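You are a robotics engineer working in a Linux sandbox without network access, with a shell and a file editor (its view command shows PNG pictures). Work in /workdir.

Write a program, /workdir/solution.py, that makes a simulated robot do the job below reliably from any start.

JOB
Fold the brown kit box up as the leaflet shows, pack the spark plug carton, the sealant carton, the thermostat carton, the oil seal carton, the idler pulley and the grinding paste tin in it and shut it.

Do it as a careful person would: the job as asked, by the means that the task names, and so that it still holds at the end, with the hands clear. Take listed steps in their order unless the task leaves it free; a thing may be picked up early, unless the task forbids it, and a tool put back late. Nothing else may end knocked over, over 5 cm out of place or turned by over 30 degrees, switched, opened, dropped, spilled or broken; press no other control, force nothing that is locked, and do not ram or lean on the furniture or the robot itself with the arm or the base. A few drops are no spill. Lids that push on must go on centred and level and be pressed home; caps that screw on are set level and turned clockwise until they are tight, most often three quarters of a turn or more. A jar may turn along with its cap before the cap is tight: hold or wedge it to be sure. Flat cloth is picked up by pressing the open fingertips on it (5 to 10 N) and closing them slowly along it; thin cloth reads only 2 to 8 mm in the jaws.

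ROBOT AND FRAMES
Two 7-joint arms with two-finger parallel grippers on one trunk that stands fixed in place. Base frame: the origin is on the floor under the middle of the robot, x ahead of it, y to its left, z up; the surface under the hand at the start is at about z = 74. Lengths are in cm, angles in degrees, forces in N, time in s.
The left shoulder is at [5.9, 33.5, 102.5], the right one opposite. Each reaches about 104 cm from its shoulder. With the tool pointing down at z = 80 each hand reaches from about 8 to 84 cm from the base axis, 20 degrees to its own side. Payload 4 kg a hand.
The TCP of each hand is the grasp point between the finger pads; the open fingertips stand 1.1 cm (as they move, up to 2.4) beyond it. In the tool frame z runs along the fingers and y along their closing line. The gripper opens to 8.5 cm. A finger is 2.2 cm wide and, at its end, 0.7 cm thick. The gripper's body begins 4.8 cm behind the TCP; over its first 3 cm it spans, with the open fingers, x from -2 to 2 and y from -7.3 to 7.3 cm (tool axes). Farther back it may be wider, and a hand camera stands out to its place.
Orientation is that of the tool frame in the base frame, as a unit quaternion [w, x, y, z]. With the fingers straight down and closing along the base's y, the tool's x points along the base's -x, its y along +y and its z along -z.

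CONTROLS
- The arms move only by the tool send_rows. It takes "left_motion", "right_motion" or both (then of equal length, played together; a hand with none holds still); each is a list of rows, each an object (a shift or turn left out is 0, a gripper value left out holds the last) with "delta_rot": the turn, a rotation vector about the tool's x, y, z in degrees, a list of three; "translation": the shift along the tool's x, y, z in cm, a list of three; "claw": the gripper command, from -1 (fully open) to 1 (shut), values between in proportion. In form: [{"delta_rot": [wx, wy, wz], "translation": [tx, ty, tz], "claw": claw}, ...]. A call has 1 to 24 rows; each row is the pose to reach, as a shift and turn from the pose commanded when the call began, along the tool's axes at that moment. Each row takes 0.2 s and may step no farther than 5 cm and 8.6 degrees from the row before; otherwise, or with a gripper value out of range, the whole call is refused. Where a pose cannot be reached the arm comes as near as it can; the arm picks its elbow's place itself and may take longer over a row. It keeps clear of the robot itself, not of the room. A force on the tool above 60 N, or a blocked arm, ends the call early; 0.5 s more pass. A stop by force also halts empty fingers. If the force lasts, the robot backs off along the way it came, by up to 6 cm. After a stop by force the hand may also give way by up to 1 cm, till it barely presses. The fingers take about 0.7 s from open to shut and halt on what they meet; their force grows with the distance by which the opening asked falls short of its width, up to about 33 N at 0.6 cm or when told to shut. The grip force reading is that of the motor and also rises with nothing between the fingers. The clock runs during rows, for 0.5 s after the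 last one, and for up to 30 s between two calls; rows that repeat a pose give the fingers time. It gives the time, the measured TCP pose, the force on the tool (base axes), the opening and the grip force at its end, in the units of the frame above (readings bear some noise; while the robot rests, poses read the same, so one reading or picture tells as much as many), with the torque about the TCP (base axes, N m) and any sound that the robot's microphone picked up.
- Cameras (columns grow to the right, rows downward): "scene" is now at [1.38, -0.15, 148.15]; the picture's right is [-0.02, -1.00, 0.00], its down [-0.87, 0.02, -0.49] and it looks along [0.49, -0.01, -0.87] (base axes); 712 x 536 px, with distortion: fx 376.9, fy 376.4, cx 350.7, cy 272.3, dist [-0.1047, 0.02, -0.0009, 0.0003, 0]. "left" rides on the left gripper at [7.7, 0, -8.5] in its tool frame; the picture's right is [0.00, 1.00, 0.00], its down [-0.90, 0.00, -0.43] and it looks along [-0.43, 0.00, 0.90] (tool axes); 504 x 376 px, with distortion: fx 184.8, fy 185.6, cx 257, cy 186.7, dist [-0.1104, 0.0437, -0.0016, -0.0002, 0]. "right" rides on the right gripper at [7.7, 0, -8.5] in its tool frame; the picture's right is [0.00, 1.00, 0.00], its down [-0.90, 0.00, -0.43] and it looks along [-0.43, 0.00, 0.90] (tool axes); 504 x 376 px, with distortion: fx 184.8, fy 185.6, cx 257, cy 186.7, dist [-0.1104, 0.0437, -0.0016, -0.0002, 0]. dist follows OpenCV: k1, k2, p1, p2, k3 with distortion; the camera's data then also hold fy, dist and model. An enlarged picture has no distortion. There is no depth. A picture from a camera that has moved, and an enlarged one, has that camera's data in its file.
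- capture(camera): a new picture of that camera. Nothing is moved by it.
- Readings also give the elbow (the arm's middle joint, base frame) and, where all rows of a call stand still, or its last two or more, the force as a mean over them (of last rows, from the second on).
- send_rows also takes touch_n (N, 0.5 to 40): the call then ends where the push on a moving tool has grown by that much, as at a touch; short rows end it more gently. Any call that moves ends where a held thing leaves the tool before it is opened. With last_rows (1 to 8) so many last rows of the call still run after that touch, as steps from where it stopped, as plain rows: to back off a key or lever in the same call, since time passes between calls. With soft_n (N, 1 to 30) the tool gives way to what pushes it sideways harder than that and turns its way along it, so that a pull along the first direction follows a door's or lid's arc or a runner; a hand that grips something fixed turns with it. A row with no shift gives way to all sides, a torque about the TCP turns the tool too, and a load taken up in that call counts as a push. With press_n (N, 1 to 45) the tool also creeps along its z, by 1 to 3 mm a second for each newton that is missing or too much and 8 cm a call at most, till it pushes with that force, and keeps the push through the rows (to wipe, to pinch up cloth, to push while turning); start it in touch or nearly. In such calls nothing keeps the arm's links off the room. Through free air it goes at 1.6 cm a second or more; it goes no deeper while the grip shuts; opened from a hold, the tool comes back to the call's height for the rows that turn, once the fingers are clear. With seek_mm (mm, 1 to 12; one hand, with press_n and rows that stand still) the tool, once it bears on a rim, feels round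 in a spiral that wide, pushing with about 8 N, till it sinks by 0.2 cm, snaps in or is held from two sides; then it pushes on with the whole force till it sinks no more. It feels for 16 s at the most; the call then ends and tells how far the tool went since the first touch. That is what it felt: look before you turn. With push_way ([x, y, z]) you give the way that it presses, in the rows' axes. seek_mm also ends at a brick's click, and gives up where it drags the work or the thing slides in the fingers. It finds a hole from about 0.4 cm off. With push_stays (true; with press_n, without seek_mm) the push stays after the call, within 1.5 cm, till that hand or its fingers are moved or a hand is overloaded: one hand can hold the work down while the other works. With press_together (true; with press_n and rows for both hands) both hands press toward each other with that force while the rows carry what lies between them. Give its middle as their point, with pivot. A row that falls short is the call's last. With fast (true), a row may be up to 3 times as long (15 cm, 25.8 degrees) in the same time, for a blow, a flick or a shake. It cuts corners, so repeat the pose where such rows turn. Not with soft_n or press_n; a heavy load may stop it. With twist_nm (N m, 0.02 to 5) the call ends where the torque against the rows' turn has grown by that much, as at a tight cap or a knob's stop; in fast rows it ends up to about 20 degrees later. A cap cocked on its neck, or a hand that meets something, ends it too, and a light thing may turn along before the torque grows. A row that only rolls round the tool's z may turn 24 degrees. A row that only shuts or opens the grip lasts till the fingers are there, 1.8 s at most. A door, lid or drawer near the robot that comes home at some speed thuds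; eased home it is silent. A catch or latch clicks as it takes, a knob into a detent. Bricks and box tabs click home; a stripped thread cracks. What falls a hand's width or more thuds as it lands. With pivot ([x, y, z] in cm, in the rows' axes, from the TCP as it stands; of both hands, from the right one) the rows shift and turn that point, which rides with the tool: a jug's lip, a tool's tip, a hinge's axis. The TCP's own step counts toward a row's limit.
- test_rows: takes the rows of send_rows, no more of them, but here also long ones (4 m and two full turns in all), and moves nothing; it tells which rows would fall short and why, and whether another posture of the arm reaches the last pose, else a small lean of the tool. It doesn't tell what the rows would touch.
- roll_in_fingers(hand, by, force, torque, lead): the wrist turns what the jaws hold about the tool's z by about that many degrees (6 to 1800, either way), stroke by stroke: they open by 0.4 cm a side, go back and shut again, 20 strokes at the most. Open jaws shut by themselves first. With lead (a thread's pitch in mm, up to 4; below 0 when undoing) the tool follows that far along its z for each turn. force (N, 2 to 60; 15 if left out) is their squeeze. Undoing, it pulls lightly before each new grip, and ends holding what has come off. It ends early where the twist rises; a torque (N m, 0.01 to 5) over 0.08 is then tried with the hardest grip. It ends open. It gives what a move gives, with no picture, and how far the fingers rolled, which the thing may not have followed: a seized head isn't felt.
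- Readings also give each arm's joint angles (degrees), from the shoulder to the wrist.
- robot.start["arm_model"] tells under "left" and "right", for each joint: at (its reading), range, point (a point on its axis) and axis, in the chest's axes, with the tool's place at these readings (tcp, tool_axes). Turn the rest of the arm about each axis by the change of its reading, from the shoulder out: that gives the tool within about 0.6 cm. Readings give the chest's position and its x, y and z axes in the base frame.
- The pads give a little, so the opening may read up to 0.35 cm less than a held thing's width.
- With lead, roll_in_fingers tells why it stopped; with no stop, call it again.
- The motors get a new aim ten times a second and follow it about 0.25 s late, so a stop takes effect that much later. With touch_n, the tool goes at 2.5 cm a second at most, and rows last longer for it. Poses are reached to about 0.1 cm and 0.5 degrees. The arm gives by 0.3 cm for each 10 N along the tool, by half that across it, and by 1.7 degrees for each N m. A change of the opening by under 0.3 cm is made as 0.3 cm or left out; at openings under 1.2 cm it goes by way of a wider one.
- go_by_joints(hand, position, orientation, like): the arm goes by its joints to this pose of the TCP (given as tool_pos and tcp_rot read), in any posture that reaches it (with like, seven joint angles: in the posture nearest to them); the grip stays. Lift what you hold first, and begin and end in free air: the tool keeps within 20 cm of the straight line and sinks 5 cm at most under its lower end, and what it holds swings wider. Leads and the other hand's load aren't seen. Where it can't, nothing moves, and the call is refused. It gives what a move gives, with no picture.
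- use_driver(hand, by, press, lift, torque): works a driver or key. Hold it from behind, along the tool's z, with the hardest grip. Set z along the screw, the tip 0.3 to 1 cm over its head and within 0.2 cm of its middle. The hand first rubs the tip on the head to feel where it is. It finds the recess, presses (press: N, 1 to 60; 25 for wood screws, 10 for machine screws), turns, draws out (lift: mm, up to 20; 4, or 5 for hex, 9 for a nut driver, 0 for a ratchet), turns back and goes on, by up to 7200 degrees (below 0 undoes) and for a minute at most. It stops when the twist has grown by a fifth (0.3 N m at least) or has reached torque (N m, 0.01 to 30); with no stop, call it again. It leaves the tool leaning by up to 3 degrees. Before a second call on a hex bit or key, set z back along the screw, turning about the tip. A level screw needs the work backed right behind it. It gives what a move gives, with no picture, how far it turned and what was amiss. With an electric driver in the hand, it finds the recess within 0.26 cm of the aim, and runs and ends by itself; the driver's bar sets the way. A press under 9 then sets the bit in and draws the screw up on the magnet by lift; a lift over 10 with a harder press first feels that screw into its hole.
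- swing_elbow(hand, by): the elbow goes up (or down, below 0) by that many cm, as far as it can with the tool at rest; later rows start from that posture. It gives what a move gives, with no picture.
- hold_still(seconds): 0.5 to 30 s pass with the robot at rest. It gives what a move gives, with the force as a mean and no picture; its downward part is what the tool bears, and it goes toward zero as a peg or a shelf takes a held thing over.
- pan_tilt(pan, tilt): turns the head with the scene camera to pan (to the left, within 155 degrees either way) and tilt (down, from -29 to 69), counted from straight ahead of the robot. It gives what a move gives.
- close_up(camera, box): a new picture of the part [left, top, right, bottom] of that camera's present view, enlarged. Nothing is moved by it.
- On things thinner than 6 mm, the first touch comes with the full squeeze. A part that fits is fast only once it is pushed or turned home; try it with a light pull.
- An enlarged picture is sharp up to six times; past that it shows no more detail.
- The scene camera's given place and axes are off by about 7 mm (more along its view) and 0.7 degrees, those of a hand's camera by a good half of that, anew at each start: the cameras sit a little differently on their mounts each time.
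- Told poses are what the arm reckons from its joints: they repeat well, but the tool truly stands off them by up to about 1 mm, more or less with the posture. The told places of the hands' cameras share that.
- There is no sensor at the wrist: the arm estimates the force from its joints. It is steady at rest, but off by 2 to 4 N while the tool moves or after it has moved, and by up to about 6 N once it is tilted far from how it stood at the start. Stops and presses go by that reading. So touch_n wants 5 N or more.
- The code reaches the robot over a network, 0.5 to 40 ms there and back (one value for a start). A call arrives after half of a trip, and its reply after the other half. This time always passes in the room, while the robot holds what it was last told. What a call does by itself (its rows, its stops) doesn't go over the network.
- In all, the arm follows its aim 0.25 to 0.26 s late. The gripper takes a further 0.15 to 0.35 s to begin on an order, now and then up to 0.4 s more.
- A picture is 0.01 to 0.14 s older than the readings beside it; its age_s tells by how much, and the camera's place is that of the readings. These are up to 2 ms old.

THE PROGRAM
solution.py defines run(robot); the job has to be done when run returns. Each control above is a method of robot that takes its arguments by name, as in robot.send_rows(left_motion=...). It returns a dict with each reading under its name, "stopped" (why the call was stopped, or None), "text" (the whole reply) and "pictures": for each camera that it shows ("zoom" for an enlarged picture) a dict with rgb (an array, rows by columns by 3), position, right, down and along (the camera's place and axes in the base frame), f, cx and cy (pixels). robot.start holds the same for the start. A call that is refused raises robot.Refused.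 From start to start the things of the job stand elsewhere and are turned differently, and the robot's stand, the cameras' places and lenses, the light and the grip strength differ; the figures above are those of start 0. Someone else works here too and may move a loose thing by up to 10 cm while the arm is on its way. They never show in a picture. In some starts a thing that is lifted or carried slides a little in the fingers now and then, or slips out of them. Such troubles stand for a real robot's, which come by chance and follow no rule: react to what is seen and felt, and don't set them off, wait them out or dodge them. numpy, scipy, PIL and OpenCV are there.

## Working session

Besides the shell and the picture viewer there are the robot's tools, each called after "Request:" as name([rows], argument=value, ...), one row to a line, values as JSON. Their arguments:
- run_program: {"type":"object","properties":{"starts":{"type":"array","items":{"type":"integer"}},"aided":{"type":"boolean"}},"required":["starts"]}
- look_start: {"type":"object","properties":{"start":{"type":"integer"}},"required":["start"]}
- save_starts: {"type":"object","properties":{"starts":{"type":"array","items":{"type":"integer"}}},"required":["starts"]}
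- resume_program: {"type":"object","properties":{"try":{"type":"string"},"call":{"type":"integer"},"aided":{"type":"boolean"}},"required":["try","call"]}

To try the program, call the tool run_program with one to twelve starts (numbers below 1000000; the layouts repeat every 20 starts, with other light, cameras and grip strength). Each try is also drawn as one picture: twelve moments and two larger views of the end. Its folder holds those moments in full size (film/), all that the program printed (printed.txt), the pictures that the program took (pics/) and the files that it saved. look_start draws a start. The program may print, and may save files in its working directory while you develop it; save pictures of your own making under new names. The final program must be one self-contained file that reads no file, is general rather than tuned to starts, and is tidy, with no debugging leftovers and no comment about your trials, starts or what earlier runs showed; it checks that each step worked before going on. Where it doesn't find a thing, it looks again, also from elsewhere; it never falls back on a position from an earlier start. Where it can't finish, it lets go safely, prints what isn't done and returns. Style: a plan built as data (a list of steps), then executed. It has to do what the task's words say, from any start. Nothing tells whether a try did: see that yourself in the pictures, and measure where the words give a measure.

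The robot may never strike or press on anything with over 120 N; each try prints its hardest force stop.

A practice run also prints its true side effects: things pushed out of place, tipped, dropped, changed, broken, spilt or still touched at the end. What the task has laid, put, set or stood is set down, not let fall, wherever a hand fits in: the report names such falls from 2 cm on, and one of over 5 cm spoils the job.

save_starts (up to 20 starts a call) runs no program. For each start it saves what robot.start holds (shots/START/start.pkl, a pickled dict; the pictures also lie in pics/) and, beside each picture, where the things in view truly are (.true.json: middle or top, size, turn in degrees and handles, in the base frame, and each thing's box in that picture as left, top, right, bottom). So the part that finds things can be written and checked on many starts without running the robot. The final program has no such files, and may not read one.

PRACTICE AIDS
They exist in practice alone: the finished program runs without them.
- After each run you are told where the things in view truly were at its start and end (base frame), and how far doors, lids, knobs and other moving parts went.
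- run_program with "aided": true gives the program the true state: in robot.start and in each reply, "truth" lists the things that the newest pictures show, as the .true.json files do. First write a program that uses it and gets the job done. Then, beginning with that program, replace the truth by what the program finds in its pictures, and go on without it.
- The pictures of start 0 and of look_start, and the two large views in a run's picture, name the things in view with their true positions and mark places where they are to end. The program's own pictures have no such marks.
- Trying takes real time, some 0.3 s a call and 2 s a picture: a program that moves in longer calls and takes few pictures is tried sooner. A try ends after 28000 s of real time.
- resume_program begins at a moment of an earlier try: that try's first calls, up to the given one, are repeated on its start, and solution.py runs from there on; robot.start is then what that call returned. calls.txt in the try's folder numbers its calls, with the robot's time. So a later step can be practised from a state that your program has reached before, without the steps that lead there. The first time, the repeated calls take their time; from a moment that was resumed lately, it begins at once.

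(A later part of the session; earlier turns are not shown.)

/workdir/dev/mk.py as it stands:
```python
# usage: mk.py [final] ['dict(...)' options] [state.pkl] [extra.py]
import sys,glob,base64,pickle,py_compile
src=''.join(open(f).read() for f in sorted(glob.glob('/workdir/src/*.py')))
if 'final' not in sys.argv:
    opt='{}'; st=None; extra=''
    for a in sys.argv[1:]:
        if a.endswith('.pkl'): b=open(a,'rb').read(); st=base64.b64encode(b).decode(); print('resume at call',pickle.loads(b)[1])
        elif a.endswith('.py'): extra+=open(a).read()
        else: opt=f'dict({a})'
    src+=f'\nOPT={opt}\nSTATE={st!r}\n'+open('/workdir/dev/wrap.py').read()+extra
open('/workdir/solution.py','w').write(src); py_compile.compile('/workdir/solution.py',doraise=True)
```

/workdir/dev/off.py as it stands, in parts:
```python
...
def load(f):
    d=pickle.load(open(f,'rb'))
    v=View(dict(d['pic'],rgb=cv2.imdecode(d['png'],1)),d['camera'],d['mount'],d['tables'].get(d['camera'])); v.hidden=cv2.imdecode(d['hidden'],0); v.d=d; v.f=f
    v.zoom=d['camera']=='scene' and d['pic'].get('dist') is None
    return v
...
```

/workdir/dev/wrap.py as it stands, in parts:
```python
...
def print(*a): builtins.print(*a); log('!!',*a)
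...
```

Request:
resume_program(try="088_start195", call=159, aided=true)

```text
start 195: the program ran to its end; ended at 659 s after 160 calls; force stops 0; side effects: none; picture: runs/089_start195/film.png
truly, at the start (base frame, cm): brown kit box middle [54.8, -5.9, 74.1], turned 4.0 degrees; spark plug carton middle [83.3, 24.9, 75.2], turned 76.0 degrees; brown kit box inside top [54.8, -5.7, 74.3], turned 4.0 degrees; sealant carton middle [64.7, 34.9, 75.1], turned 55.0 degrees; thermostat carton middle [85.9, -36.7, 75.4], turned 34.0 degrees; oil seal carton middle [77.8, -48.5, 74.9], turned 93.0 degrees; idler pulley middle [63.1, -38.0, 75.2], turned -107.0 degrees; grinding paste tin middle [49.6, 37.4, 75.2], turned -113.0 degrees; brown kit box lid middle [53.3, 15.2, 74.1], turned to 0.0 degrees (shut 90.0, open 0.0); short boot middle [46.8, -68.7, 74.9], turned 0.0 degrees; brown kit box back wall middle [54.1, 4.9, 74.1], turned to -0.0 degrees (shut 90.0, open 0.0); brown kit box lid flap middle [52.6, 25.0, 74.1], turned to 0.0 degrees (shut 90.0, open 0.0); brown kit box left lid wing middle [41.1, 14.7, 74.1], turned to 0.0 degrees (shut 90.0, open 0.0); brown kit box right lid wing middle [65.5, 16.4, 74.1], turned to 0.0 degrees (shut 90.0, open 0.0); short boot middle [51.1, -74.7, 74.9], turned -180.0 degrees; brown kit box left back ear middle [40.8, 3.9, 74.1], turned to 0.0 degrees (shut 90.0, open 0.0)
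truly, at the end (base frame, cm): brown kit box middle [55.9, -7.6, 74.1], turned 1.0 degrees; brown kit box wall top middle [56.0, -15.5, 79.5], turned to 83.1 degrees (shut 90.0, open 0.0); brown kit box front wall middle [56.0, -15.8, 76.8], turned to 89.5 degrees (shut 90.0, open 0.0); brown kit box inner wall middle [56.0, -15.1, 76.9], turned to 96.1 degrees (shut 90.0, open 0.0); brown kit box lid flap middle [56.0, -14.7, 76.7], turned to 86.7 degrees (shut 90.0, open 0.0); brown kit box left front ear middle [48.3, -15.5, 76.8], turned to 89.6 degrees (shut 90.0, open 0.0); brown kit box lid middle [55.9, -7.0, 79.2], turned to 93.3 degrees (shut 90.0, open 0.0); brown kit box right lid wing middle [66.1, -7.1, 77.1], turned to 91.1 degrees (shut 90.0, open 0.0); brown kit box left lid wing middle [45.7, -7.4, 77.1], turned to 88.5 degrees (shut 90.0, open 0.0); brown kit box left side middle [45.3, -7.7, 76.8], turned to 89.5 degrees (shut 90.0, open 0.0); brown kit box right side middle [66.6, -7.5, 76.8], turned to 89.5 degrees (shut 90.0, open 0.0); brown kit box back wall middle [55.8, 0.6, 76.8], turned to 88.7 degrees (shut 90.0, open 0.0); brown kit box left back ear middle [48.1, 0.2, 76.8], turned to 89.5 degrees (shut 90.0, open 0.0); short boot middle [58.8, -65.2, 74.9], turned -180.0 degrees; leaflet middle [91.6, -8.0, 87.3], turned -93.0 degrees; short boot middle [46.8, -68.7, 74.9], turned 0.0 degrees
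truly, parts that move: brown kit box lid turns from 90 (shut) to 0 (open) degrees: 0 at the start, -0.9 to 93.3 on the way, 93.3 at the end; brown kit box back wall turns from 90 (shut) to 0 (open) degrees: -0 at the start, -0.1 to 89.5 on the way, 88.7 at the end; brown kit box lid flap turns from 90 (shut) to 0 (open) degrees: 0 at the start, -1.8 to 116.4 on the way, 86.7 at the end; brown kit box left lid wing turns from 90 (shut) to 0 (open) degrees: 0 at the start, 0 to 157.2 on the way, 88.5 at the end; brown kit box right lid wing turns from 90 (shut) to 0 (open) degrees: 0 at the start, 0 to 161 on the way, 91.1 at the end; brown kit box left back ear turns from 90 (shut) to 0 (open) degrees: 0 at the start, 0 to 89.5 on the way, 89.5 at the end; brown kit box wall top turns from 90 (shut) to 0 (open) degrees: 83.3 at the start, 83.1 to 83.3 on the way, 83.1 at the end; brown kit box front wall turns from 90 (shut) to 0 (open) degrees: 89.5 at the start, 89.5 to 89.5 on the way, 89.5 at the end
pack the thermostat carton: stopped in row 16 (right hand): the held thing left the tool; the commanded pose is now the measured one
```

```bash
cd /workdir; d=$(ls -d runs/* | tail -1); echo $d; grep -v "held" $d/log.txt | sed 's/FW=90 wt=83 iw=96//; s/[nf][fb]e=[0-9]* //g; s/[nf]w=89 //g' | cut -c1-220; cat $d/printed.txt
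```

```text
runs/089_start195
#19 pack the spark plug carton call 159 t=380
    part 1 spark p True score 0.78 at [83.2 24.7] err [-0.1 -0.2  1. ] z1.2 tilt 0
    look 2 agree 0.98 moved [0.   0.1  0.14] err [-0.1  -0.08  0.08]
    look 3 agree 0.99 moved [ 0.   -0.   -0.03] err [-0.1  -0.08  0.05]
    part 4 spark p True score 0.70 at [-4.1  0.9] err [-0. -0.  0.] z1.5 tilt 0
    look 5 agree 0.99 moved [-0.01  0.01  0.01] err [-0.11 -0.08  0.06]
    part 6 spark p True score 0.68 at [-6.3  3. ] err [-0. -0.  1.] z1.5 tilt 0
#20 pack the sealant carton call 182 t=418
    part 7 sealant True score 0.83 at [64.7 34.8] err [ 0.  -0.1  0. ] z1.1 tilt 0
    look 8 agree 0.98 moved [0.01 0.   0.02] err [-0.1  -0.08  0.05]
    look 9 agree 0.99 moved [-0.01  0.   -0.03] err [-0.11 -0.07  0.06]
    part 10 sealant True score 0.73 at [3.7 3.3] err [ 0.1 -0.   0. ] z1.4 tilt 0
    look 11 agree 0.98 moved [ 0.  0. -0.] err [-0.11 -0.07  0.06]
    part 12 sealant True score 0.74 at [3.2 5.9] err [-0. -0.  0.] z1.4 tilt 0
#21 pack the thermostat carton call 204 t=459
    part 13 thermos True score 0.80 at [ 85.7 -36.8] err [-0.2 -0.1  0. ] z1.4 tilt 0
    look 14 agree 0.97 moved [ 0.01 -0.    0.02] err [-0.1  -0.07 -0.03]
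    part 15 thermos True score 0.80 at [ 66.2 -26. ] err [ 0.  0. -1.] z1.4 tilt 0
    part 16 thermos True score 0.86 at [ 66.2 -26. ] err [ 0. -0.  0.] z1.4 tilt 0
    part 17 thermos True score 0.83 at [ 66.2 -26.1] err [-0.  -0.1  0. ] z1.4 tilt 0
    look 18 agree 0.98 moved [-0.    0.    0.01] err [-0.1  -0.07  0.09]
    look 19 agree 0.99 moved [-0.01  0.   -0.03] err [-0.11 -0.07  0.06]
    part 20 thermos True score 0.76 at [ 3.8 -0.9] err [ 0. -0.  1.] z1.7 tilt 0
    look 21 agree 0.98 moved [ 0.   -0.    0.01] err [-0.11 -0.08  0.07]
    part 22 thermos True score 0.78 at [6.1 1.5] err [-0. -0. -1.] z1.7 tilt 0
#22 pack the oil seal carton call 241 t=523
    part 23 oil sea True score 0.77 at [ 77.7 -48.6] err [-0.1 -0.1  0. ] z0.9 tilt 0
    look 24 agree 0.99 moved [0.01 0.   0.02] err [-0.1  -0.07 -0.02]
    look 25 agree 0.98 moved [-0.01 -0.   -0.03] err [-0.11 -0.08  0.06]
    part 26 oil sea True score 0.82 at [ 0.1 -3.3] err [-0.1 -0.   0. ] z1.2 tilt 0
    look 27 agree 0.99 moved [-0.    0.    0.01] err [-0.11 -0.07  0.07]
    part 28 oil sea True score 0.65 at [ 6.5 -4.3] err [ 0.1 -0.   0. ] z1.2 tilt 0
#23 pack the idler pulley call 263 t=560
    part 29 idler p True score 0.87 at [ 63.1 -38.2] err [ 0.  -0.2  0. ] z1.2 tilt 0
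    look 30 agree 0.98 moved [ 0.01 -0.    0.03] err [-0.09 -0.08  0.06]
    look 31 agree 0.98 moved [-0.01 -0.   -0.04] err [-0.11 -0.08  0.06]
    part 32 idler p True score 0.88 at [-1.2 -3.6] err [0.1 0.  0. ] z1.5 tilt 0
    look 33 agree 1.00 moved [-0.03 -0.01 -0.06] err [-0.14 -0.09  0.  ]
    part 34 idler p True score 0.82 at [-6.  -4.2] err [ 0.  -0.2  0. ] z1.5 tilt 0
#24 pack the grinding paste tin call 285 t=593
    part 35 grindin True score 0.78 at [49.6 37.3] err [ 0.  -0.1  0. ] z1.2 tilt 0
    look 36 agree 1.00 moved [ 0.01 -0.    0.04] err [-0.13 -0.09  0.  ]
    look 37 agree 0.98 moved [-0.01 -0.   -0.04] err [-0.14 -0.09 -0.  ]
    part 38 grindin True score 0.85 at [-0.2 -0.6] err [-0.  -0.1  0. ] z1.5 tilt 0
#25 see that all is packed call 299 t=619
    look 39 agree 0.99 moved [0. 0. 0.] err [-0.14 -0.09  0.  ]
    part 40 spark p True score 0.64 at [-6.3  3. ] err [-0.  0.  0.] z1.5 tilt 0
    part 40 sealant True score 0.59 at [2.8 5.9] err [-0.5 -0.   1. ] z1.4 tilt 0
    part 40 thermos True score 0.76 at [6.1 1.5] err [ 0.1 -0.   0. ] z1.7 tilt 0
    part 40 oil sea True score 0.65 at [ 6.5 -4.2] err [ 0. -0.  0.] z1.2 tilt 0
    part 40 idler p True score 0.82 at [-6.  -4.2] err [ 0.  -0.2  0. ] z1.5 tilt 0
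    part 40 grindin True score 0.85 at [-0.1 -0.6] err [ 0.  -0.1  0. ] z1.5 tilt 0
#26 shut the lid call 303 t=626
    304 631s  flap=65 |l tip[ 0.1 33.9 10.1] F[-2.  0.  4.] w0.00 |r tip[-0.  -7.4  8.9] F[-1. -2.  3.] w0.00 
    look 41 agree 0.98 moved [0.01 0.02 0.04] err [-0.12 -0.07  0.05]
    306 632s  flap=65 |l tip[-0.1 31.   0.7] F[-1.  1.  4.] w0.00 |r tip[-0.  -7.3  5.9] F[-3. -1. 13.] w0.00 
    307 635s  lid=3 flap=65 nwing=88 fwing=91 |l tip[-0.1 21.9 12.7] F[-1.  2.  4.] w0.00 
    308 639s  lid=46 flap=65 nwing=88 fwing=91 |l tip[ 0.   0.3 13.1] F[-1. -0.  5.] w0.00 
    309 640s  lid=46 flap=65 nwing=88 fwing=91 |r tip[  0. -14.   7.] F[-1. -0.  3.] w0.00 
    310 641s  lid=67 flap=65 nwing=88 fwing=91 |l tip[ 0.  -1.9  9.8] F[-0.  2.  4.] w0.00 
    311 643s  lid=68 flap=106 nwing=88 fwing=91 |r tip[ 0.  -6.5  8.1] F[-1. -6.  2.] w0.00 
    312 645s  lid=77 flap=108 nwing=88 fwing=91 |l tip[ 0.  -2.5  8. ] F[-2.  5.  6.] w0.00 |r tip[ 0.  -6.8  6.1] F[-1. -4.  4.] w0.00 
    313 646s  bw=90 lid=79 flap=96 nwing=88 fwing=91 |r tip[ -0.  -15.    9.1] F[-1. -0.  3.] w0.00 
    314 650s  bw=89 lid=93 flap=87 fwing=91 |l tip[ 0.  -2.8  5.3] F[-2.  1.  4.] w0.00 
    315 652s  lid=93 flap=87 nwing=88 fwing=91 |l tip[ 0.1 -2.9 13.3] F[-1.  0.  2.] w0.00 
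    316 656s  lid=93 flap=87 nwing=88 fwing=91 |l tip[ 0.1 14.5 27.1] F[ 2. -0.  2.] w0.00 |r tip[  0.1 -18.6  11.1] F[-1.  0.  1.] w0.00 
    317 659s  lid=93 flap=87 nwing=88 fwing=91 |l tip[ 0.  34.  13.9] F[0. 1. 1.] w0.00 |r tip[  0.1 -23.   14. ] F[-0.  0. -1.] w0.00 
    look 42 agree 1.00 moved [-0.02 -0.01 -0.12] err [-0.15 -0.08 -0.18]
    hinge 42 lid true 93.3 seen 92.0 |  lid=93 flap=87 nwing=88 fwing=91
END 658.8  lid=93 flap=87 nwing=88 fwing=91
pack the thermostat carton: stopped in row 16 (right hand): the held thing left the tool; the commanded pose is now the measured one
```

```bash
cd /workdir; python3 dev/mk.py "save=1,verbose=['lid'],slip={'gri':[21]}" runs/089_start195/state24.pkl
```

```text
resume at call 285
```

Request:
resume_program(try="089_start195", call=285, aided=true)

```text
start 195: the program ran to its end; ended at 648 s after 54 calls; force stops 0; side effects: kit box on the floor; kit sealant on the floor; kit stat was dropped, not set down; picture: runs/090_start195/film.png
truly, at the start (base frame, cm): brown kit box middle [54.8, -5.9, 74.1], turned 4.0 degrees; spark plug carton middle [83.3, 24.9, 75.2], turned 76.0 degrees; brown kit box inside top [54.8, -5.7, 74.3], turned 4.0 degrees; sealant carton middle [64.7, 34.9, 75.1], turned 55.0 degrees; thermostat carton middle [85.9, -36.7, 75.4], turned 34.0 degrees; oil seal carton middle [77.8, -48.5, 74.9], turned 93.0 degrees; idler pulley middle [63.1, -38.0, 75.2], turned -107.0 degrees; grinding paste tin middle [49.6, 37.4, 75.2], turned -113.0 degrees; brown kit box lid middle [53.3, 15.2, 74.1], turned to 0.0 degrees (shut 90.0, open 0.0); short boot middle [46.8, -68.7, 74.9], turned 0.0 degrees; brown kit box back wall middle [54.1, 4.9, 74.1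], turned to -0.0 degrees (shut 90.0, open 0.0); brown kit box lid flap middle [52.6, 25.0, 74.1], turned to 0.0 degrees (shut 90.0, open 0.0); brown kit box left lid wing middle [41.1, 14.7, 74.1], turned to 0.0 degrees (shut 90.0, open 0.0); brown kit box right lid wing middle [65.5, 16.4, 74.1], turned to 0.0 degrees (shut 90.0, open 0.0); short boot middle [51.1, -74.7, 74.9], turned -180.0 degrees; brown kit box left back ear middle [40.8, 3.9, 74.1], turned to 0.0 degrees (shut 90.0, open 0.0)
truly, at the end (base frame, cm): brown kit box middle [42.5, -10.1, 0.1], turned -13.0 degrees; spark plug carton middle [39.5, -7.1, 1.5], turned 79.0 degrees; brown kit box inside top [42.6, -10.0, 0.3], turned -13.0 degrees; thermostat carton middle [57.4, -21.8, 75.4], turned 76.0 degrees; oil seal carton middle [77.8, -48.5, 74.9], turned 93.0 degrees; idler pulley middle [63.1, -38.0, 75.2], turned -107.0 degrees; grinding paste tin middle [49.6, 37.4, 75.2], turned -113.0 degrees; short boot middle [58.8, -65.2, 74.9], turned -180.0 degrees; short boot middle [46.8, -68.7, 74.9], turned 0.0 degrees; leaflet middle [92.4, -8.1, 87.3], turned -90.0 degrees
truly, parts that move: brown kit box lid turns from 90 (shut) to 0 (open) degrees: 0 at the start, -0.5 to 0 on the way, -0.5 at the end; brown kit box back wall turns from 90 (shut) to 0 (open) degrees: -0 at the start, -0 to 11.6 on the way, 10.6 at the end; brown kit box lid flap turns from 90 (shut) to 0 (open) degrees: 0 at the start, 0 to 64.9 on the way, 64.7 at the end; brown kit box left lid wing turns from 90 (shut) to 0 (open) degrees: 0 at the start, 0 to 88.6 on the way, 88.6 at the end; brown kit box right lid wing turns from 90 (shut) to 0 (open) degrees: 0 at the start, 0 to 91.2 on the way, 90.9 at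 the end; brown kit box left back ear turns from 90 (shut) to 0 (open) degrees: 0 at the start, 0 to 87.2 on the way, 71.7 at the end; brown kit box wall top turns from 90 (shut) to 0 (open) degrees: 83.2 at the start, 82.7 to 83.2 on the way, 82.7 at the end; brown kit box front wall turns from 90 (shut) to 0 (open) degrees: 89.5 at the start, 89.5 to 89.5 on the way, 89.5 at the end
pack the grinding paste tin: the box is not to be seen as it should be
pack the grinding paste tin: the box is not to be seen as it should be
pack the grinding paste tin: the box is not to be seen as it should be
pack the grinding paste tin: the box is not to be seen as it should be
pack the grinding paste tin: the box is not to be seen as it should be
pack the grinding paste tin: the box is not to be seen as it should be
Not done: pack the grinding paste tin
```

```bash
cd /workdir; d=$(ls -d runs/* | tail -1); echo $d; grep -v "held" $d/log.txt | sed 's/FW=90 wt=83 iw=96//; s/[nf][fb]e=[0-9]* //g; s/[nf]w=89 //g' | cut -c1-220; cat $d/printed.txt; python3 - <<'EOF'
import pickle,glob
d=sorted(glob.glob('/workdir/runs/*'))[-1]
for f in sorted(glob.glob(d+'/view*.pkl')):
    v=pickle.load(open(f,'rb')); t=v['truth']
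    print(f[-7:-4],v['camera'],{k[14:]:t[k]['now'] for k in ('brown kit box back wall','brown kit box lid') if k in t},t.get('brown kit box lid',{}).get('centre'))
EOF
```

```text
runs/090_start195
#24 pack the grinding paste tin call 285 t=596
    part 1 grindin True score 0.74 at [49.6 37.4] err [-0. -0.  0.] z1.2 tilt 0
!! pack the grinding paste tin: the box is not to be seen as it should be
    part 5 grindin True score 0.73 at [49.6 37.4] err [-0. -0.  0.] z1.2 tilt 0
!! pack the grinding paste tin: the box is not to be seen as it should be
    part 9 grindin True score 0.71 at [49.6 37.3] err [-0.  -0.1  0. ] z1.2 tilt 0
!! pack the grinding paste tin: the box is not to be seen as it should be
    part 13 grindin True score 0.70 at [49.6 37.3] err [-0.  -0.1  0. ] z1.2 tilt 0
!! pack the grinding paste tin: the box is not to be seen as it should be
    part 17 grindin True score 0.65 at [49.6 37.3] err [ 0.  -0.1  0. ] z1.2 tilt 0
!! pack the grinding paste tin: the box is not to be seen as it should be
    part 21 grindin True score 0.73 at [49.6 37.4] err [-0. -0.  0.] z1.2 tilt 0
!! pack the grinding paste tin: the box is not to be seen as it should be
!! Not done: pack the grinding paste tin
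pack the grinding paste tin: the box is not to be seen as it should be
pack the grinding paste tin: the box is not to be seen as it should be
pack the grinding paste tin: the box is not to be seen as it should be
pack the grinding paste tin: the box is not to be seen as it should be
pack the grinding paste tin: the box is not to be seen as it should be
pack the grinding paste tin: the box is not to be seen as it should be
Not done: pack the grinding paste tin
001 left {} None
002 scene {} None
003 scene {} None
004 scene {} None
005 left {} None
006 scene {} None
007 scene {} None
008 scene {} None
009 left {} None
010 scene {} None
011 scene {} None
012 scene {} None
013 left {} None
014 scene {} None
015 scene {} None
016 scene {} None
017 left {} None
018 scene {} None
019 scene {} None
020 scene {} None
021 left {} None
022 scene {} None
023 scene {} None
024 scene {} None
```

View /workdir/runs/090_start195/film.png

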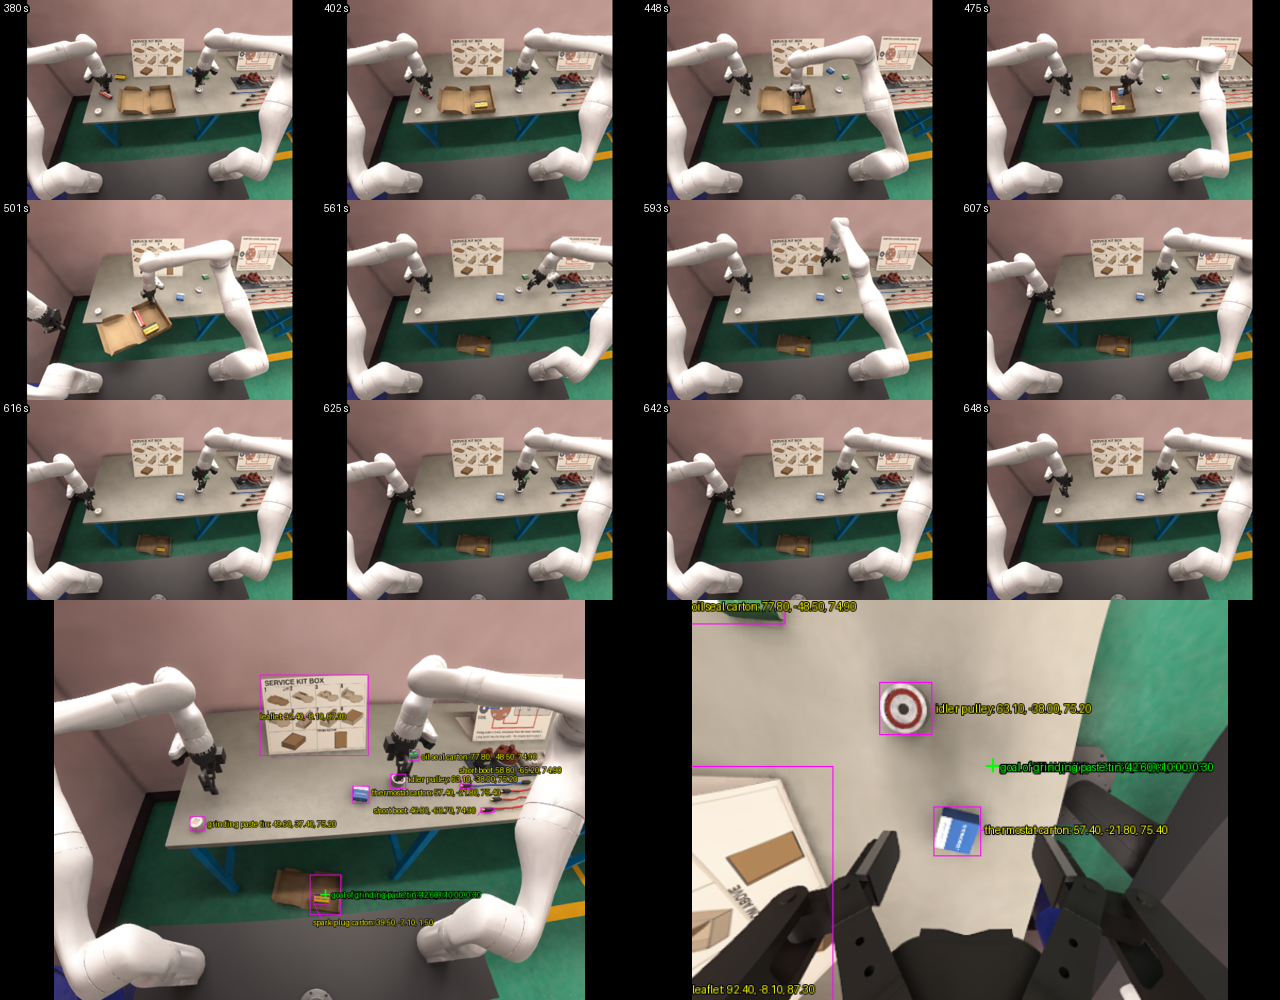

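```bash
cd /workdir; sed -n '205,225p' runs/089_start195/calls.txt | cut -c1-200; echo; sed -n '205,225p' runs/090_start195/calls.txt | cut -c1-200
```

```text
205 463.9 s send_rows
206 463.9 s capture
207 464.4 s close_up
208 466.5 s send_rows
209 468.3 s send_rows
210 470.2 s send_rows
211 474.0 s send_rows
212 475.5 s hold_still
213 477.2 s send_rows
214 478.6 s send_rows
215 480.7 s send_rows
216 484.0 s send_rows
217 484.0 s capture
218 489.1 s send_rows
219 489.1 s capture
220 492.0 s send_rows
221 492.0 s capture
222 492.9 s close_up
223 494.3 s send_rows
224 496.2 s send_rows
225 498.0 s send_rows

205 463.9 s send_rows
206 463.9 s capture
207 464.4 s close_up
208 466.5 s send_rows
209 468.3 s send_rows
210 470.2 s send_rows
211 475.2 s send_rows
212 476.8 s hold_still
213 478.5 s send_rows
214 479.8 s send_rows
215 482.1 s send_rows
216 484.8 s send_rows
217 484.8 s capture
218 489.3 s send_rows
219 489.3 s capture
220 492.1 s send_rows
221 492.1 s capture
222 493.0 s close_up
223 494.4 s send_rows
224 496.0 s send_rows
225 497.9 s send_rows
```

```bash
cd /workdir; python3 dev/mk.py "save=1,verbose=['back wall','shut']"
```

```text
(no output)
```

Request:
run_program(starts=[189,190,191,192,193,194,196,197,198,199,300,301], aided=true)

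```text
start 189: the program ran to its end; ended at 657 s after 330 calls; force stops 0; side effects: none; picture: runs/091_start189/film.png
truly, at the start (base frame, cm): brown kit box middle [58.5, -17.3, 74.1], turned 14.0 degrees; spark plug carton middle [50.8, 20.8, 75.2], turned -2.0 degrees; brown kit box inside top [58.4, -17.1, 74.3], turned 14.0 degrees; sealant carton middle [71.3, 21.0, 75.1], turned 82.0 degrees; thermostat carton middle [37.0, -42.3, 75.4], turned -9.0 degrees; oil seal carton middle [46.6, -50.3, 74.9], turned 143.0 degrees; idler pulley middle [62.1, -45.8, 75.2], turned -51.0 degrees; grinding paste tin middle [50.0, 31.2, 75.2], turned 3.0 degrees; brown kit box lid flap middle [50.8, 12.7, 74.1], turned to 0.0 degrees (shut 90.0, open 0.0); brown kit box lid middle [53.2, 3.2, 74.1], turned to 0.0 degrees (shut 90.0, open 0.0); brown kit box right lid wing middle [65.0, 6.6, 74.1], turned to 0.0 degrees (shut 90.0, open 0.0); brown kit box left lid wing middle [41.3, 0.5, 74.1], turned to 0.0 degrees (shut 90.0, open 0.0); brown kit box back wall middle [55.8, -6.8, 74.1], turned to -0.0 degrees (shut 90.0, open 0.0); brown kit box left front ear middle [48.2, -31.0, 74.1], turned to -0.0 degrees (shut 90.0, open 0.0); brown kit box right back ear middle [68.7, -3.6, 74.1], turned to 0.0 degrees (shut 90.0, open 0.0); brown kit box inner wall middle [62.6, -33.5, 74.1], turned to -0.0 degrees (shut 90.0, open 0.0)
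truly, at the end (base frame, cm): brown kit box middle [53.9, -10.8, 74.1], turned 2.0 degrees; brown kit box wall top middle [54.2, -18.6, 79.5], turned to 82.3 degrees (shut 90.0, open 0.0); brown kit box front wall middle [54.2, -18.9, 76.8], turned to 89.5 degrees (shut 90.0, open 0.0); brown kit box inner wall middle [54.1, -18.2, 76.9], turned to 96.8 degrees (shut 90.0, open 0.0); brown kit box lid flap middle [54.1, -17.8, 77.0], turned to 86.6 degrees (shut 90.0, open 0.0); brown kit box left front ear middle [46.4, -18.8, 76.8], turned to 89.6 degrees (shut 90.0, open 0.0); brown kit box lid middle [53.9, -10.0, 79.3], turned to 93.2 degrees (shut 90.0, open 0.0); brown kit box left lid wing middle [43.7, -10.6, 77.3], turned to 90.3 degrees (shut 90.0, open 0.0); brown kit box right lid wing middle [64.0, -10.1, 77.3], turned to 91.7 degrees (shut 90.0, open 0.0); brown kit box left side middle [43.3, -11.1, 76.8], turned to 89.4 degrees (shut 90.0, open 0.0); brown kit box right side middle [64.6, -10.4, 76.8], turned to 89.4 degrees (shut 90.0, open 0.0); brown kit box back wall middle [53.7, -2.5, 76.8], turned to 87.7 degrees (shut 90.0, open 0.0); brown kit box left back ear middle [46.0, -3.1, 76.8], turned to 89.5 degrees (shut 90.0, open 0.0); leaflet middle [88.2, -15.9, 87.3], turned -99.0 degrees
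truly, parts that move: brown kit box lid flap turns from 90 (shut) to 0 (open) degrees: 0 at the start, -1.5 to 117.9 on the way, 86.6 at the end; brown kit box lid turns from 90 (shut) to 0 (open) degrees: 0 at the start, -0.9 to 93.2 on the way, 93.2 at the end; brown kit box right lid wing turns from 90 (shut) to 0 (open) degrees: 0 at the start, 0 to 162.9 on the way, 91.7 at the end; brown kit box left lid wing turns from 90 (shut) to 0 (open) degrees: 0 at the start, 0 to 160.1 on the way, 90.3 at the end; brown kit box back wall turns from 90 (shut) to 0 (open) degrees: -0 at the start, -0.1 to 87.9 on the way, 87.7 at the end; brown kit box left front ear turns from 90 (shut) to 0 (open) degrees: -0 at the start, -77.6 to 160.6 on the way, 89.6 at the end; brown kit box right back ear turns from 90 (shut) to 0 (open) degrees: 0 at the start, -76 to 158.4 on the way, 87 at the end; brown kit box inner wall turns from 90 (shut) to 0 (open) degrees: -0 at the start, -0 to 128.9 on the way, 96.8 at the end
pack the thermostat carton: stopped in row 9 (right hand): the held thing left the tool; the commanded pose is now the measured one

start 190: the program ran to its end; ended at 649 s after 335 calls; force stops 0; side effects: none; picture: runs/091_start190/film.png
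truly, at the start (base frame, cm): brown kit box middle [44.5, -7.0, 74.1], turned 7.0 degrees; spark plug carton middle [34.7, 29.8, 75.2], turned 170.0 degrees; brown kit box inside top [44.5, -6.8, 74.3], turned 7.0 degrees; sealant carton middle [60.3, 31.9, 75.1], turned -80.0 degrees; thermostat carton middle [38.7, -40.7, 75.4], turned 18.0 degrees; oil seal carton middle [46.8, -35.6, 74.9], turned 6.0 degrees; idler pulley middle [59.6, -36.3, 75.2], turned -179.0 degrees; grinding paste tin middle [40.4, 40.0, 75.2], turned -179.0 degrees; brown kit box right lid wing middle [54.2, 15.7, 74.1], turned to 0.0 degrees (shut 90.0, open 0.0); brown kit box wall top middle [46.1, -20.7, 74.1], turned to -0.0 degrees (shut 90.0, open 0.0); brown kit box inner wall middle [46.4, -23.6, 74.1], turned to -0.0 degrees (shut 90.0, open 0.0); brown kit box lid middle [42.1, 14.0, 74.1], turned to 0.0 degrees (shut 90.0, open 0.0); brown kit box front wall middle [45.7, -17.7, 74.1], turned to -0.0 degrees (shut 90.0, open 0.0); brown kit box lid flap middle [40.9, 23.8, 74.1], turned to 0.0 degrees (shut 90.0, open 0.0); brown kit box right back ear middle [56.5, 5.2, 74.1], turned to 0.0 degrees (shut 90.0, open 0.0); brown kit box right front ear middle [58.9, -16.1, 74.1], turned to -0.0 degrees (shut 90.0, open 0.0)
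truly, at the end (base frame, cm): brown kit box middle [43.5, -7.5, 74.1], turned 3.0 degrees; brown kit box wall top middle [43.9, -15.4, 79.5], turned to 88.6 degrees (shut 90.0, open 0.0); brown kit box front wall middle [43.9, -15.7, 76.8], turned to 89.5 degrees (shut 90.0, open 0.0); brown kit box inner wall middle [43.9, -15.0, 76.9], turned to 90.6 degrees (shut 90.0, open 0.0); brown kit box lid flap middle [43.8, -14.6, 76.7], turned to 86.7 degrees (shut 90.0, open 0.0); brown kit box left front ear middle [36.2, -15.7, 76.8], turned to 89.6 degrees (shut 90.0, open 0.0); brown kit box lid middle [43.4, -6.9, 79.2], turned to 93.2 degrees (shut 90.0, open 0.0); brown kit box right lid wing middle [53.5, -6.6, 77.2], turned to 93.0 degrees (shut 90.0, open 0.0); brown kit box left lid wing middle [33.3, -7.7, 77.2], turned to 91.5 degrees (shut 90.0, open 0.0); brown kit box left side middle [32.8, -8.1, 76.8], turned to 89.5 degrees (shut 90.0, open 0.0); brown kit box right side middle [54.1, -7.0, 76.8], turned to 89.5 degrees (shut 90.0, open 0.0); brown kit box back wall middle [43.1, 0.7, 76.8], turned to 88.6 degrees (shut 90.0, open 0.0); brown kit box left back ear middle [35.3, -0.1, 76.8], turned to 89.5 degrees (shut 90.0, open 0.0); short boot middle [38.8, -65.2, 74.9], turned -180.0 degrees; leaflet middle [73.5, 2.4, 87.3], turned -91.0 degrees
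truly, parts that move: brown kit box right lid wing turns from 90 (shut) to 0 (open) degrees: 0 at the start, 0 to 164.2 on the way, 93 at the end; brown kit box wall top turns from 90 (shut) to 0 (open) degrees: -0 at the start, -1.6 to 90.2 on the way, 88.6 at the end; brown kit box inner wall turns from 90 (shut) to 0 (open) degrees: -0 at the start, -0 to 128.9 on the way, 90.6 at the end; brown kit box lid turns from 90 (shut) to 0 (open) degrees: 0 at the start, -0.8 to 93.2 on the way, 93.2 at the end; brown kit box front wall turns from 90 (shut) to 0 (open) degrees: -0 at the start, -0.2 to 90.5 on the way, 89.5 at the end; brown kit box lid flap turns from 90 (shut) to 0 (open) degrees: 0 at the start, -2.7 to 122.8 on the way, 86.7 at the end; brown kit box right back ear turns from 90 (shut) to 0 (open) degrees: 0 at the start, -77.3 to 160 on the way, 87.7 at the end; brown kit box right front ear turns from 90 (shut) to 0 (open) degrees: -0 at the start, -77.3 to 158.2 on the way, 89.6 at the end
pack the idler pulley: stopped in row 5 (right hand): the held thing left the tool; the commanded pose is now the measured one

start 191: the program ran to its end; ended at 610 s after 304 calls; force stops 0; side effects: none; picture: runs/091_start191/film.png
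truly, at the start (base frame, cm): brown kit box middle [55.6, -14.3, 74.1], turned 16.0 degrees; spark plug carton middle [46.3, 27.3, 75.2], turned -53.0 degrees; brown kit box inside top [55.6, -14.1, 74.3], turned 16.0 degrees; sealant carton middle [73.1, 21.4, 75.1], turned -67.0 degrees; thermostat carton middle [41.2, -46.2, 75.4], turned -171.0 degrees; oil seal carton middle [55.2, -51.7, 74.9], turned 145.0 degrees; idler pulley middle [38.3, -35.0, 75.2], turned -41.0 degrees; grinding paste tin middle [57.1, 38.4, 75.2], turned -174.0 degrees; brown kit box lid flap middle [47.4, 15.6, 74.1], turned to 0.0 degrees (shut 90.0, open 0.0); brown kit box lid middle [50.0, 6.1, 74.1], turned to 0.0 degrees (shut 90.0, open 0.0); brown kit box right lid wing middle [61.7, 9.7, 74.1], turned to 0.0 degrees (shut 90.0, open 0.0); brown kit box left lid wing middle [38.1, 3.1, 74.1], turned to 0.0 degrees (shut 90.0, open 0.0); brown kit box back wall middle [52.7, -3.8, 74.1], turned to -0.0 degrees (shut 90.0, open 0.0); brown kit box left front ear middle [45.7, -28.2, 74.1], turned to -0.0 degrees (shut 90.0, open 0.0); brown kit box right back ear middle [65.6, -0.3, 74.1], turned to 0.0 degrees (shut 90.0, open 0.0); brown kit box left side middle [42.8, -17.8, 74.1], turned to 0.0 degrees (shut 90.0, open 0.0)
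truly, at the end (base frame, cm): brown kit box middle [52.5, -13.5, 74.1], turned 1.0 degrees; brown kit box wall top middle [52.7, -21.3, 79.5], turned to 81.6 degrees (shut 90.0, open 0.0); brown kit box front wall middle [52.7, -21.7, 76.8], turned to 89.5 degrees (shut 90.0, open 0.0); brown kit box inner wall middle [52.7, -20.9, 76.9], turned to 97.5 degrees (shut 90.0, open 0.0); brown kit box lid flap middle [52.7, -20.5, 77.1], turned to 86.9 degrees (shut 90.0, open 0.0); brown kit box left front ear middle [45.0, -21.5, 76.8], turned to 89.6 degrees (shut 90.0, open 0.0); brown kit box lid middle [52.5, -12.8, 79.4], turned to 92.9 degrees (shut 90.0, open 0.0); brown kit box right lid wing middle [62.7, -12.8, 77.3], turned to 91.2 degrees (shut 90.0, open 0.0); brown kit box left lid wing middle [42.3, -13.3, 77.3], turned to 90.4 degrees (shut 90.0, open 0.0); brown kit box right side middle [63.2, -13.2, 76.8], turned to 89.4 degrees (shut 90.0, open 0.0); brown kit box left side middle [41.8, -13.8, 76.8], turned to 89.4 degrees (shut 90.0, open 0.0); brown kit box back wall middle [52.3, -5.2, 76.8], turned to 87.7 degrees (shut 90.0, open 0.0); brown kit box left back ear middle [44.6, -5.8, 76.8], turned to 89.5 degrees (shut 90.0, open 0.0); leaflet middle [85.4, -18.3, 87.3], turned -83.0 degrees; short boot middle [48.8, -70.2, 74.9], turned -180.0 degrees; short boot middle [36.8, -73.7, 74.9], turned 0.0 degrees
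truly, parts that move: brown kit box lid flap turns from 90 (shut) to 0 (open) degrees: 0 at the start, -0.6 to 117.1 on the way, 86.9 at the end; brown kit box lid turns from 90 (shut) to 0 (open) degrees: 0 at the start, -0.9 to 92.9 on the way, 92.9 at the end; brown kit box right lid wing turns from 90 (shut) to 0 (open) degrees: 0 at the start, 0 to 161.2 on the way, 91.2 at the end; brown kit box left lid wing turns from 90 (shut) to 0 (open) degrees: 0 at the start, 0 to 160.2 on the way, 90.4 at the end; brown kit box back wall turns from 90 (shut) to 0 (open) degrees: -0 at the start, -0.1 to 87.9 on the way, 87.7 at the end; brown kit box left front ear turns from 90 (shut) to 0 (open) degrees: -0 at the start, -77.7 to 158.8 on the way, 89.6 at the end; brown kit box right back ear turns from 90 (shut) to 0 (open) degrees: 0 at the start, -76.3 to 160.6 on the way, 88.7 at the end; brown kit box left side turns from 90 (shut) to 0 (open) degrees: 0 at the start, 0 to 160.9 on the way, 89.4 at the end

start 192: the program ran to its end; ended at 631 s after 318 calls; force stops 0; side effects: none; picture: runs/091_start192/film.png
truly, at the start (base frame, cm): brown kit box middle [46.7, -7.9, 74.1], turned 18.0 degrees; spark plug carton middle [67.2, 40.7, 75.2], turned 2.0 degrees; brown kit box inside top [46.6, -7.8, 74.3], turned 18.0 degrees; sealant carton middle [39.8, 31.3, 75.1], turned 30.0 degrees; thermostat carton middle [61.3, -35.1, 75.4], turned -148.0 degrees; oil seal carton middle [35.4, -34.8, 74.9], turned -37.0 degrees; idler pulley middle [27.6, -22.5, 75.2], turned 102.0 degrees; grinding paste tin middle [47.4, 40.7, 75.2], turned 56.0 degrees; brown kit box right lid wing middle [51.6, 16.3, 74.1], turned to 0.0 degrees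 (shut 90.0, open 0.0); brown kit box lid flap middle [37.0, 21.5, 74.1], turned to 0.0 degrees (shut 90.0, open 0.0); brown kit box lid middle [40.1, 12.1, 74.1], turned to 0.0 degrees (shut 90.0, open 0.0); brown kit box right back ear middle [56.0, 6.4, 74.1], turned to 0.0 degrees (shut 90.0, open 0.0); brown kit box back wall middle [43.3, 2.3, 74.1], turned to -0.0 degrees (shut 90.0, open 0.0); leaflet middle [74.5, 6.3, 87.3], turned -86.0 degrees; brown kit box inner wall middle [51.9, -23.9, 74.1], turned to -0.0 degrees (shut 90.0, open 0.0); brown kit box wall top middle [51.0, -21.1, 74.1], turned to -0.0 degrees (shut 90.0, open 0.0)
truly, at the end (base frame, cm): brown kit box middle [44.9, -9.3, 74.1], turned -1.0 degrees; brown kit box wall top middle [44.8, -17.1, 79.5], turned to 84.5 degrees (shut 90.0, open 0.0); brown kit box front wall middle [44.8, -17.5, 76.8], turned to 89.5 degrees (shut 90.0, open 0.0); brown kit box inner wall middle [44.8, -16.7, 76.9], turned to 94.7 degrees (shut 90.0, open 0.0); brown kit box lid flap middle [44.8, -16.3, 76.7], turned to 85.6 degrees (shut 90.0, open 0.0); brown kit box left front ear middle [37.1, -17.0, 76.8], turned to 89.6 degrees (shut 90.0, open 0.0); brown kit box lid middle [44.9, -8.6, 79.2], turned to 94.2 degrees (shut 90.0, open 0.0); brown kit box right side middle [55.6, -9.4, 76.8], turned to 89.6 degrees (shut 90.0, open 0.0); brown kit box right lid wing middle [55.1, -9.0, 77.1], turned to 90.9 degrees (shut 90.0, open 0.0); brown kit box left side middle [34.3, -9.2, 76.8], turned to 89.6 degrees (shut 90.0, open 0.0); brown kit box left lid wing middle [34.8, -8.7, 77.1], turned to 91.7 degrees (shut 90.0, open 0.0); brown kit box back wall middle [45.0, -1.0, 76.8], turned to 87.8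 degrees (shut 90.0, open 0.0); brown kit box left back ear middle [37.3, -1.4, 76.8], turned to 89.8 degrees (shut 90.0, open 0.0); leaflet middle [74.5, 6.3, 87.3], turned -86.0 degrees; short boot middle [43.8, -65.2, 74.9], turned -180.0 degrees; short boot middle [31.8, -68.7, 74.9], turned 0.0 degrees
truly, parts that move: brown kit box right lid wing turns from 90 (shut) to 0 (open) degrees: 0 at the start, 0 to 161.7 on the way, 90.9 at the end; brown kit box lid flap turns from 90 (shut) to 0 (open) degrees: 0 at the start, -1.1 to 119.3 on the way, 85.6 at the end; brown kit box lid turns from 90 (shut) to 0 (open) degrees: 0 at the start, -0.9 to 94.2 on the way, 94.2 at the end; brown kit box right back ear turns from 90 (shut) to 0 (open) degrees: 0 at the start, -77.5 to 158.4 on the way, 87.2 at the end; brown kit box back wall turns from 90 (shut) to 0 (open) degrees: -0 at the start, -0.1 to 88.9 on the way, 87.8 at the end; brown kit box inner wall turns from 90 (shut) to 0 (open) degrees: -0 at the start, -0 to 131.9 on the way, 94.7 at the end; brown kit box wall top turns from 90 (shut) to 0 (open) degrees: -0 at the start, -1.6 to 85.4 on the way, 84.5 at the end; brown kit box front wall turns from 90 (shut) to 0 (open) degrees: -0 at the start, -0.1 to 90.5 on the way, 89.5 at the end

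start 193: the program ran to its end; ended at 637 s after 316 calls; force stops 0; side effects: none; picture: runs/091_start193/film.png
truly, at the start (base frame, cm): brown kit box middle [54.2, -9.8, 74.1], turned -16.0 degrees; spark plug carton middle [33.9, 20.3, 75.2], turned 150.0 degrees; brown kit box inside top [54.3, -9.6, 74.3], turned -16.0 degrees; sealant carton middle [70.6, 26.9, 75.1], turned -173.0 degrees; thermostat carton middle [46.5, -51.8, 75.4], turned -62.0 degrees; oil seal carton middle [46.7, -33.0, 74.9], turned -148.0 degrees; idler pulley middle [60.8, -54.7, 75.2], turned -82.0 degrees; grinding paste tin middle [47.0, 29.7, 75.2], turned 78.0 degrees; brown kit box lid middle [59.9, 10.6, 74.1], turned to 0.0 degrees (shut 90.0, open 0.0); brown kit box back wall middle [57.1, 0.6, 74.1], turned to -0.0 degrees (shut 90.0, open 0.0); brown kit box left lid wing middle [48.2, 14.2, 74.1], turned to 0.0 degrees (shut 90.0, open 0.0); brown kit box left back ear middle [44.3, 4.2, 74.1], turned to 0.0 degrees (shut 90.0, open 0.0); brown kit box lid flap middle [62.6, 20.0, 74.1], turned to 0.0 degrees (shut 90.0, open 0.0); brown kit box inner wall middle [49.7, -25.9, 74.1], turned to -0.0 degrees (shut 90.0, open 0.0); brown kit box wall top middle [50.5, -23.1, 74.1], turned to -0.0 degrees (shut 90.0, open 0.0); brown kit box right lid wing middle [71.8, 7.6, 74.1], turned to 0.0 degrees (shut 90.0, open 0.0)
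truly, at the end (base frame, cm): brown kit box middle [53.7, -8.7, 74.1], turned 2.0 degrees; brown kit box wall top middle [53.9, -16.5, 79.5], turned to 83.1 degrees (shut 90.0, open 0.0); brown kit box front wall middle [54.0, -16.9, 76.8], turned to 89.5 degrees (shut 90.0, open 0.0); brown kit box inner wall middle [53.9, -16.2, 76.9], turned to 96.1 degrees (shut 90.0, open 0.0); brown kit box lid flap middle [53.9, -15.7, 76.7], turned to 85.6 degrees (shut 90.0, open 0.0); brown kit box left front ear middle [46.2, -16.8, 76.8], turned to 89.6 degrees (shut 90.0, open 0.0); brown kit box lid middle [53.7, -8.0, 79.2], turned to 94.2 degrees (shut 90.0, open 0.0); brown kit box right side middle [64.4, -8.4, 76.8], turned to 89.6 degrees (shut 90.0, open 0.0); brown kit box right lid wing middle [63.8, -8.0, 77.1], turned to 92.4 degrees (shut 90.0, open 0.0); brown kit box left side middle [43.1, -9.0, 76.8], turned to 89.6 degrees (shut 90.0, open 0.0); brown kit box left lid wing middle [43.5, -8.5, 77.1], turned to 90.5 degrees (shut 90.0, open 0.0); brown kit box back wall middle [53.5, -0.4, 76.8], turned to 87.8 degrees (shut 90.0, open 0.0); brown kit box left back ear middle [45.8, -1.1, 76.8], turned to 89.8 degrees (shut 90.0, open 0.0); leaflet middle [84.6, -15.3, 87.3], turned -91.0 degrees
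truly, parts that move: brown kit box lid turns from 90 (shut) to 0 (open) degrees: 0 at the start, -1 to 94.2 on the way, 94.2 at the end; brown kit box back wall turns from 90 (shut) to 0 (open) degrees: -0 at the start, -0.1 to 88.2 on the way, 87.8 at the end; brown kit box left lid wing turns from 90 (shut) to 0 (open) degrees: 0 at the start, 0 to 160.5 on the way, 90.5 at the end; brown kit box left back ear turns from 90 (shut) to 0 (open) degrees: 0 at the start, -77.5 to 160.3 on the way, 89.8 at the end; brown kit box lid flap turns from 90 (shut) to 0 (open) degrees: 0 at the start, -1.8 to 117.8 on the way, 85.6 at the end; brown kit box inner wall turns from 90 (shut) to 0 (open) degrees: -0 at the start, -0 to 126 on the way, 96.1 at the end; brown kit box wall top turns from 90 (shut) to 0 (open) degrees: -0 at the start, -0 to 83.3 on the way, 83.1 at the end; brown kit box right lid wing turns from 90 (shut) to 0 (open) degrees: 0 at the start, 0 to 164 on the way, 92.4 at the end

start 194: the program ran to its end; ended at 718 s after 376 calls; force stops 0; side effects: none; picture: runs/091_start194/film.png
truly, at the start (base frame, cm): brown kit box middle [51.3, -8.8, 74.1], turned 0.0 degrees; spark plug carton middle [46.2, 29.4, 75.2], turned 51.0 degrees; brown kit box inside top [51.3, -8.6, 74.3], turned 0.0 degrees; sealant carton middle [78.3, 13.9, 75.1], turned -90.0 degrees; thermostat carton middle [51.9, -34.8, 75.4], turned 114.0 degrees; oil seal carton middle [50.4, -45.0, 74.9], turned -107.0 degrees; idler pulley middle [72.3, -51.9, 75.2], turned 116.0 degrees; grinding paste tin middle [73.8, 28.5, 75.2], turned -51.0 degrees; brown kit box inner wall middle [51.2, -25.6, 74.2], turned to 0.0 degrees (shut 90.0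, open 0.0); brown kit box wall top middle [51.3, -22.6, 74.2], turned to 0.0 degrees (shut 90.0, open 0.0); brown kit box front wall middle [51.3, -19.6, 74.2], turned to 0.0 degrees (shut 90.0, open 0.0); brown kit box left lid wing middle [39.2, 12.7, 74.1], turned to 0.0 degrees (shut 90.0, open 0.0); brown kit box right front ear middle [64.6, -19.6, 74.2], turned to -0.0 degrees (shut 90.0, open 0.0); brown kit box lid middle [51.4, 12.3, 74.1], turned to 0.0 degrees (shut 90.0, open 0.0); brown kit box back wall middle [51.4, 2.0, 74.1], turned to -0.0 degrees (shut 90.0, open 0.0); brown kit box left back ear middle [38.1, 2.0, 74.1], turned to 0.0 degrees (shut 90.0, open 0.0)
truly, at the end (base frame, cm): brown kit box middle [52.8, -5.7, 74.1], turned 4.0 degrees; brown kit box wall top middle [53.4, -13.6, 79.5], turned to 82.4 degrees (shut 90.0, open 0.0); brown kit box front wall middle [53.4, -13.9, 76.8], turned to 89.5 degrees (shut 90.0, open 0.0); brown kit box inner wall middle [53.3, -13.2, 76.9], turned to 96.8 degrees (shut 90.0, open 0.0); brown kit box lid flap middle [53.3, -12.7, 77.2], turned to 87.5 degrees (shut 90.0, open 0.0); brown kit box left front ear middle [45.6, -14.1, 76.8], turned to 89.6 degrees (shut 90.0, open 0.0); brown kit box lid middle [52.7, -5.0, 79.4], turned to 92.3 degrees (shut 90.0, open 0.0); brown kit box left lid wing middle [42.6, -6.1, 77.4], turned to 91.8 degrees (shut 90.0, open 0.0); brown kit box left side middle [42.1, -6.5, 76.8], turned to 89.3 degrees (shut 90.0, open 0.0); brown kit box right lid wing middle [62.9, -4.6, 77.4], turned to 91.4 degrees (shut 90.0, open 0.0); brown kit box right side middle [63.4, -4.9, 76.8], turned to 89.3 degrees (shut 90.0, open 0.0); brown kit box back wall middle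 [52.1, 2.5, 76.8], turned to 87.9 degrees (shut 90.0, open 0.0); brown kit box left back ear middle [44.4, 1.5, 76.8], turned to 89.5 degrees (shut 90.0, open 0.0); leaflet middle [93.9, -10.8, 87.3], turned -93.0 degrees
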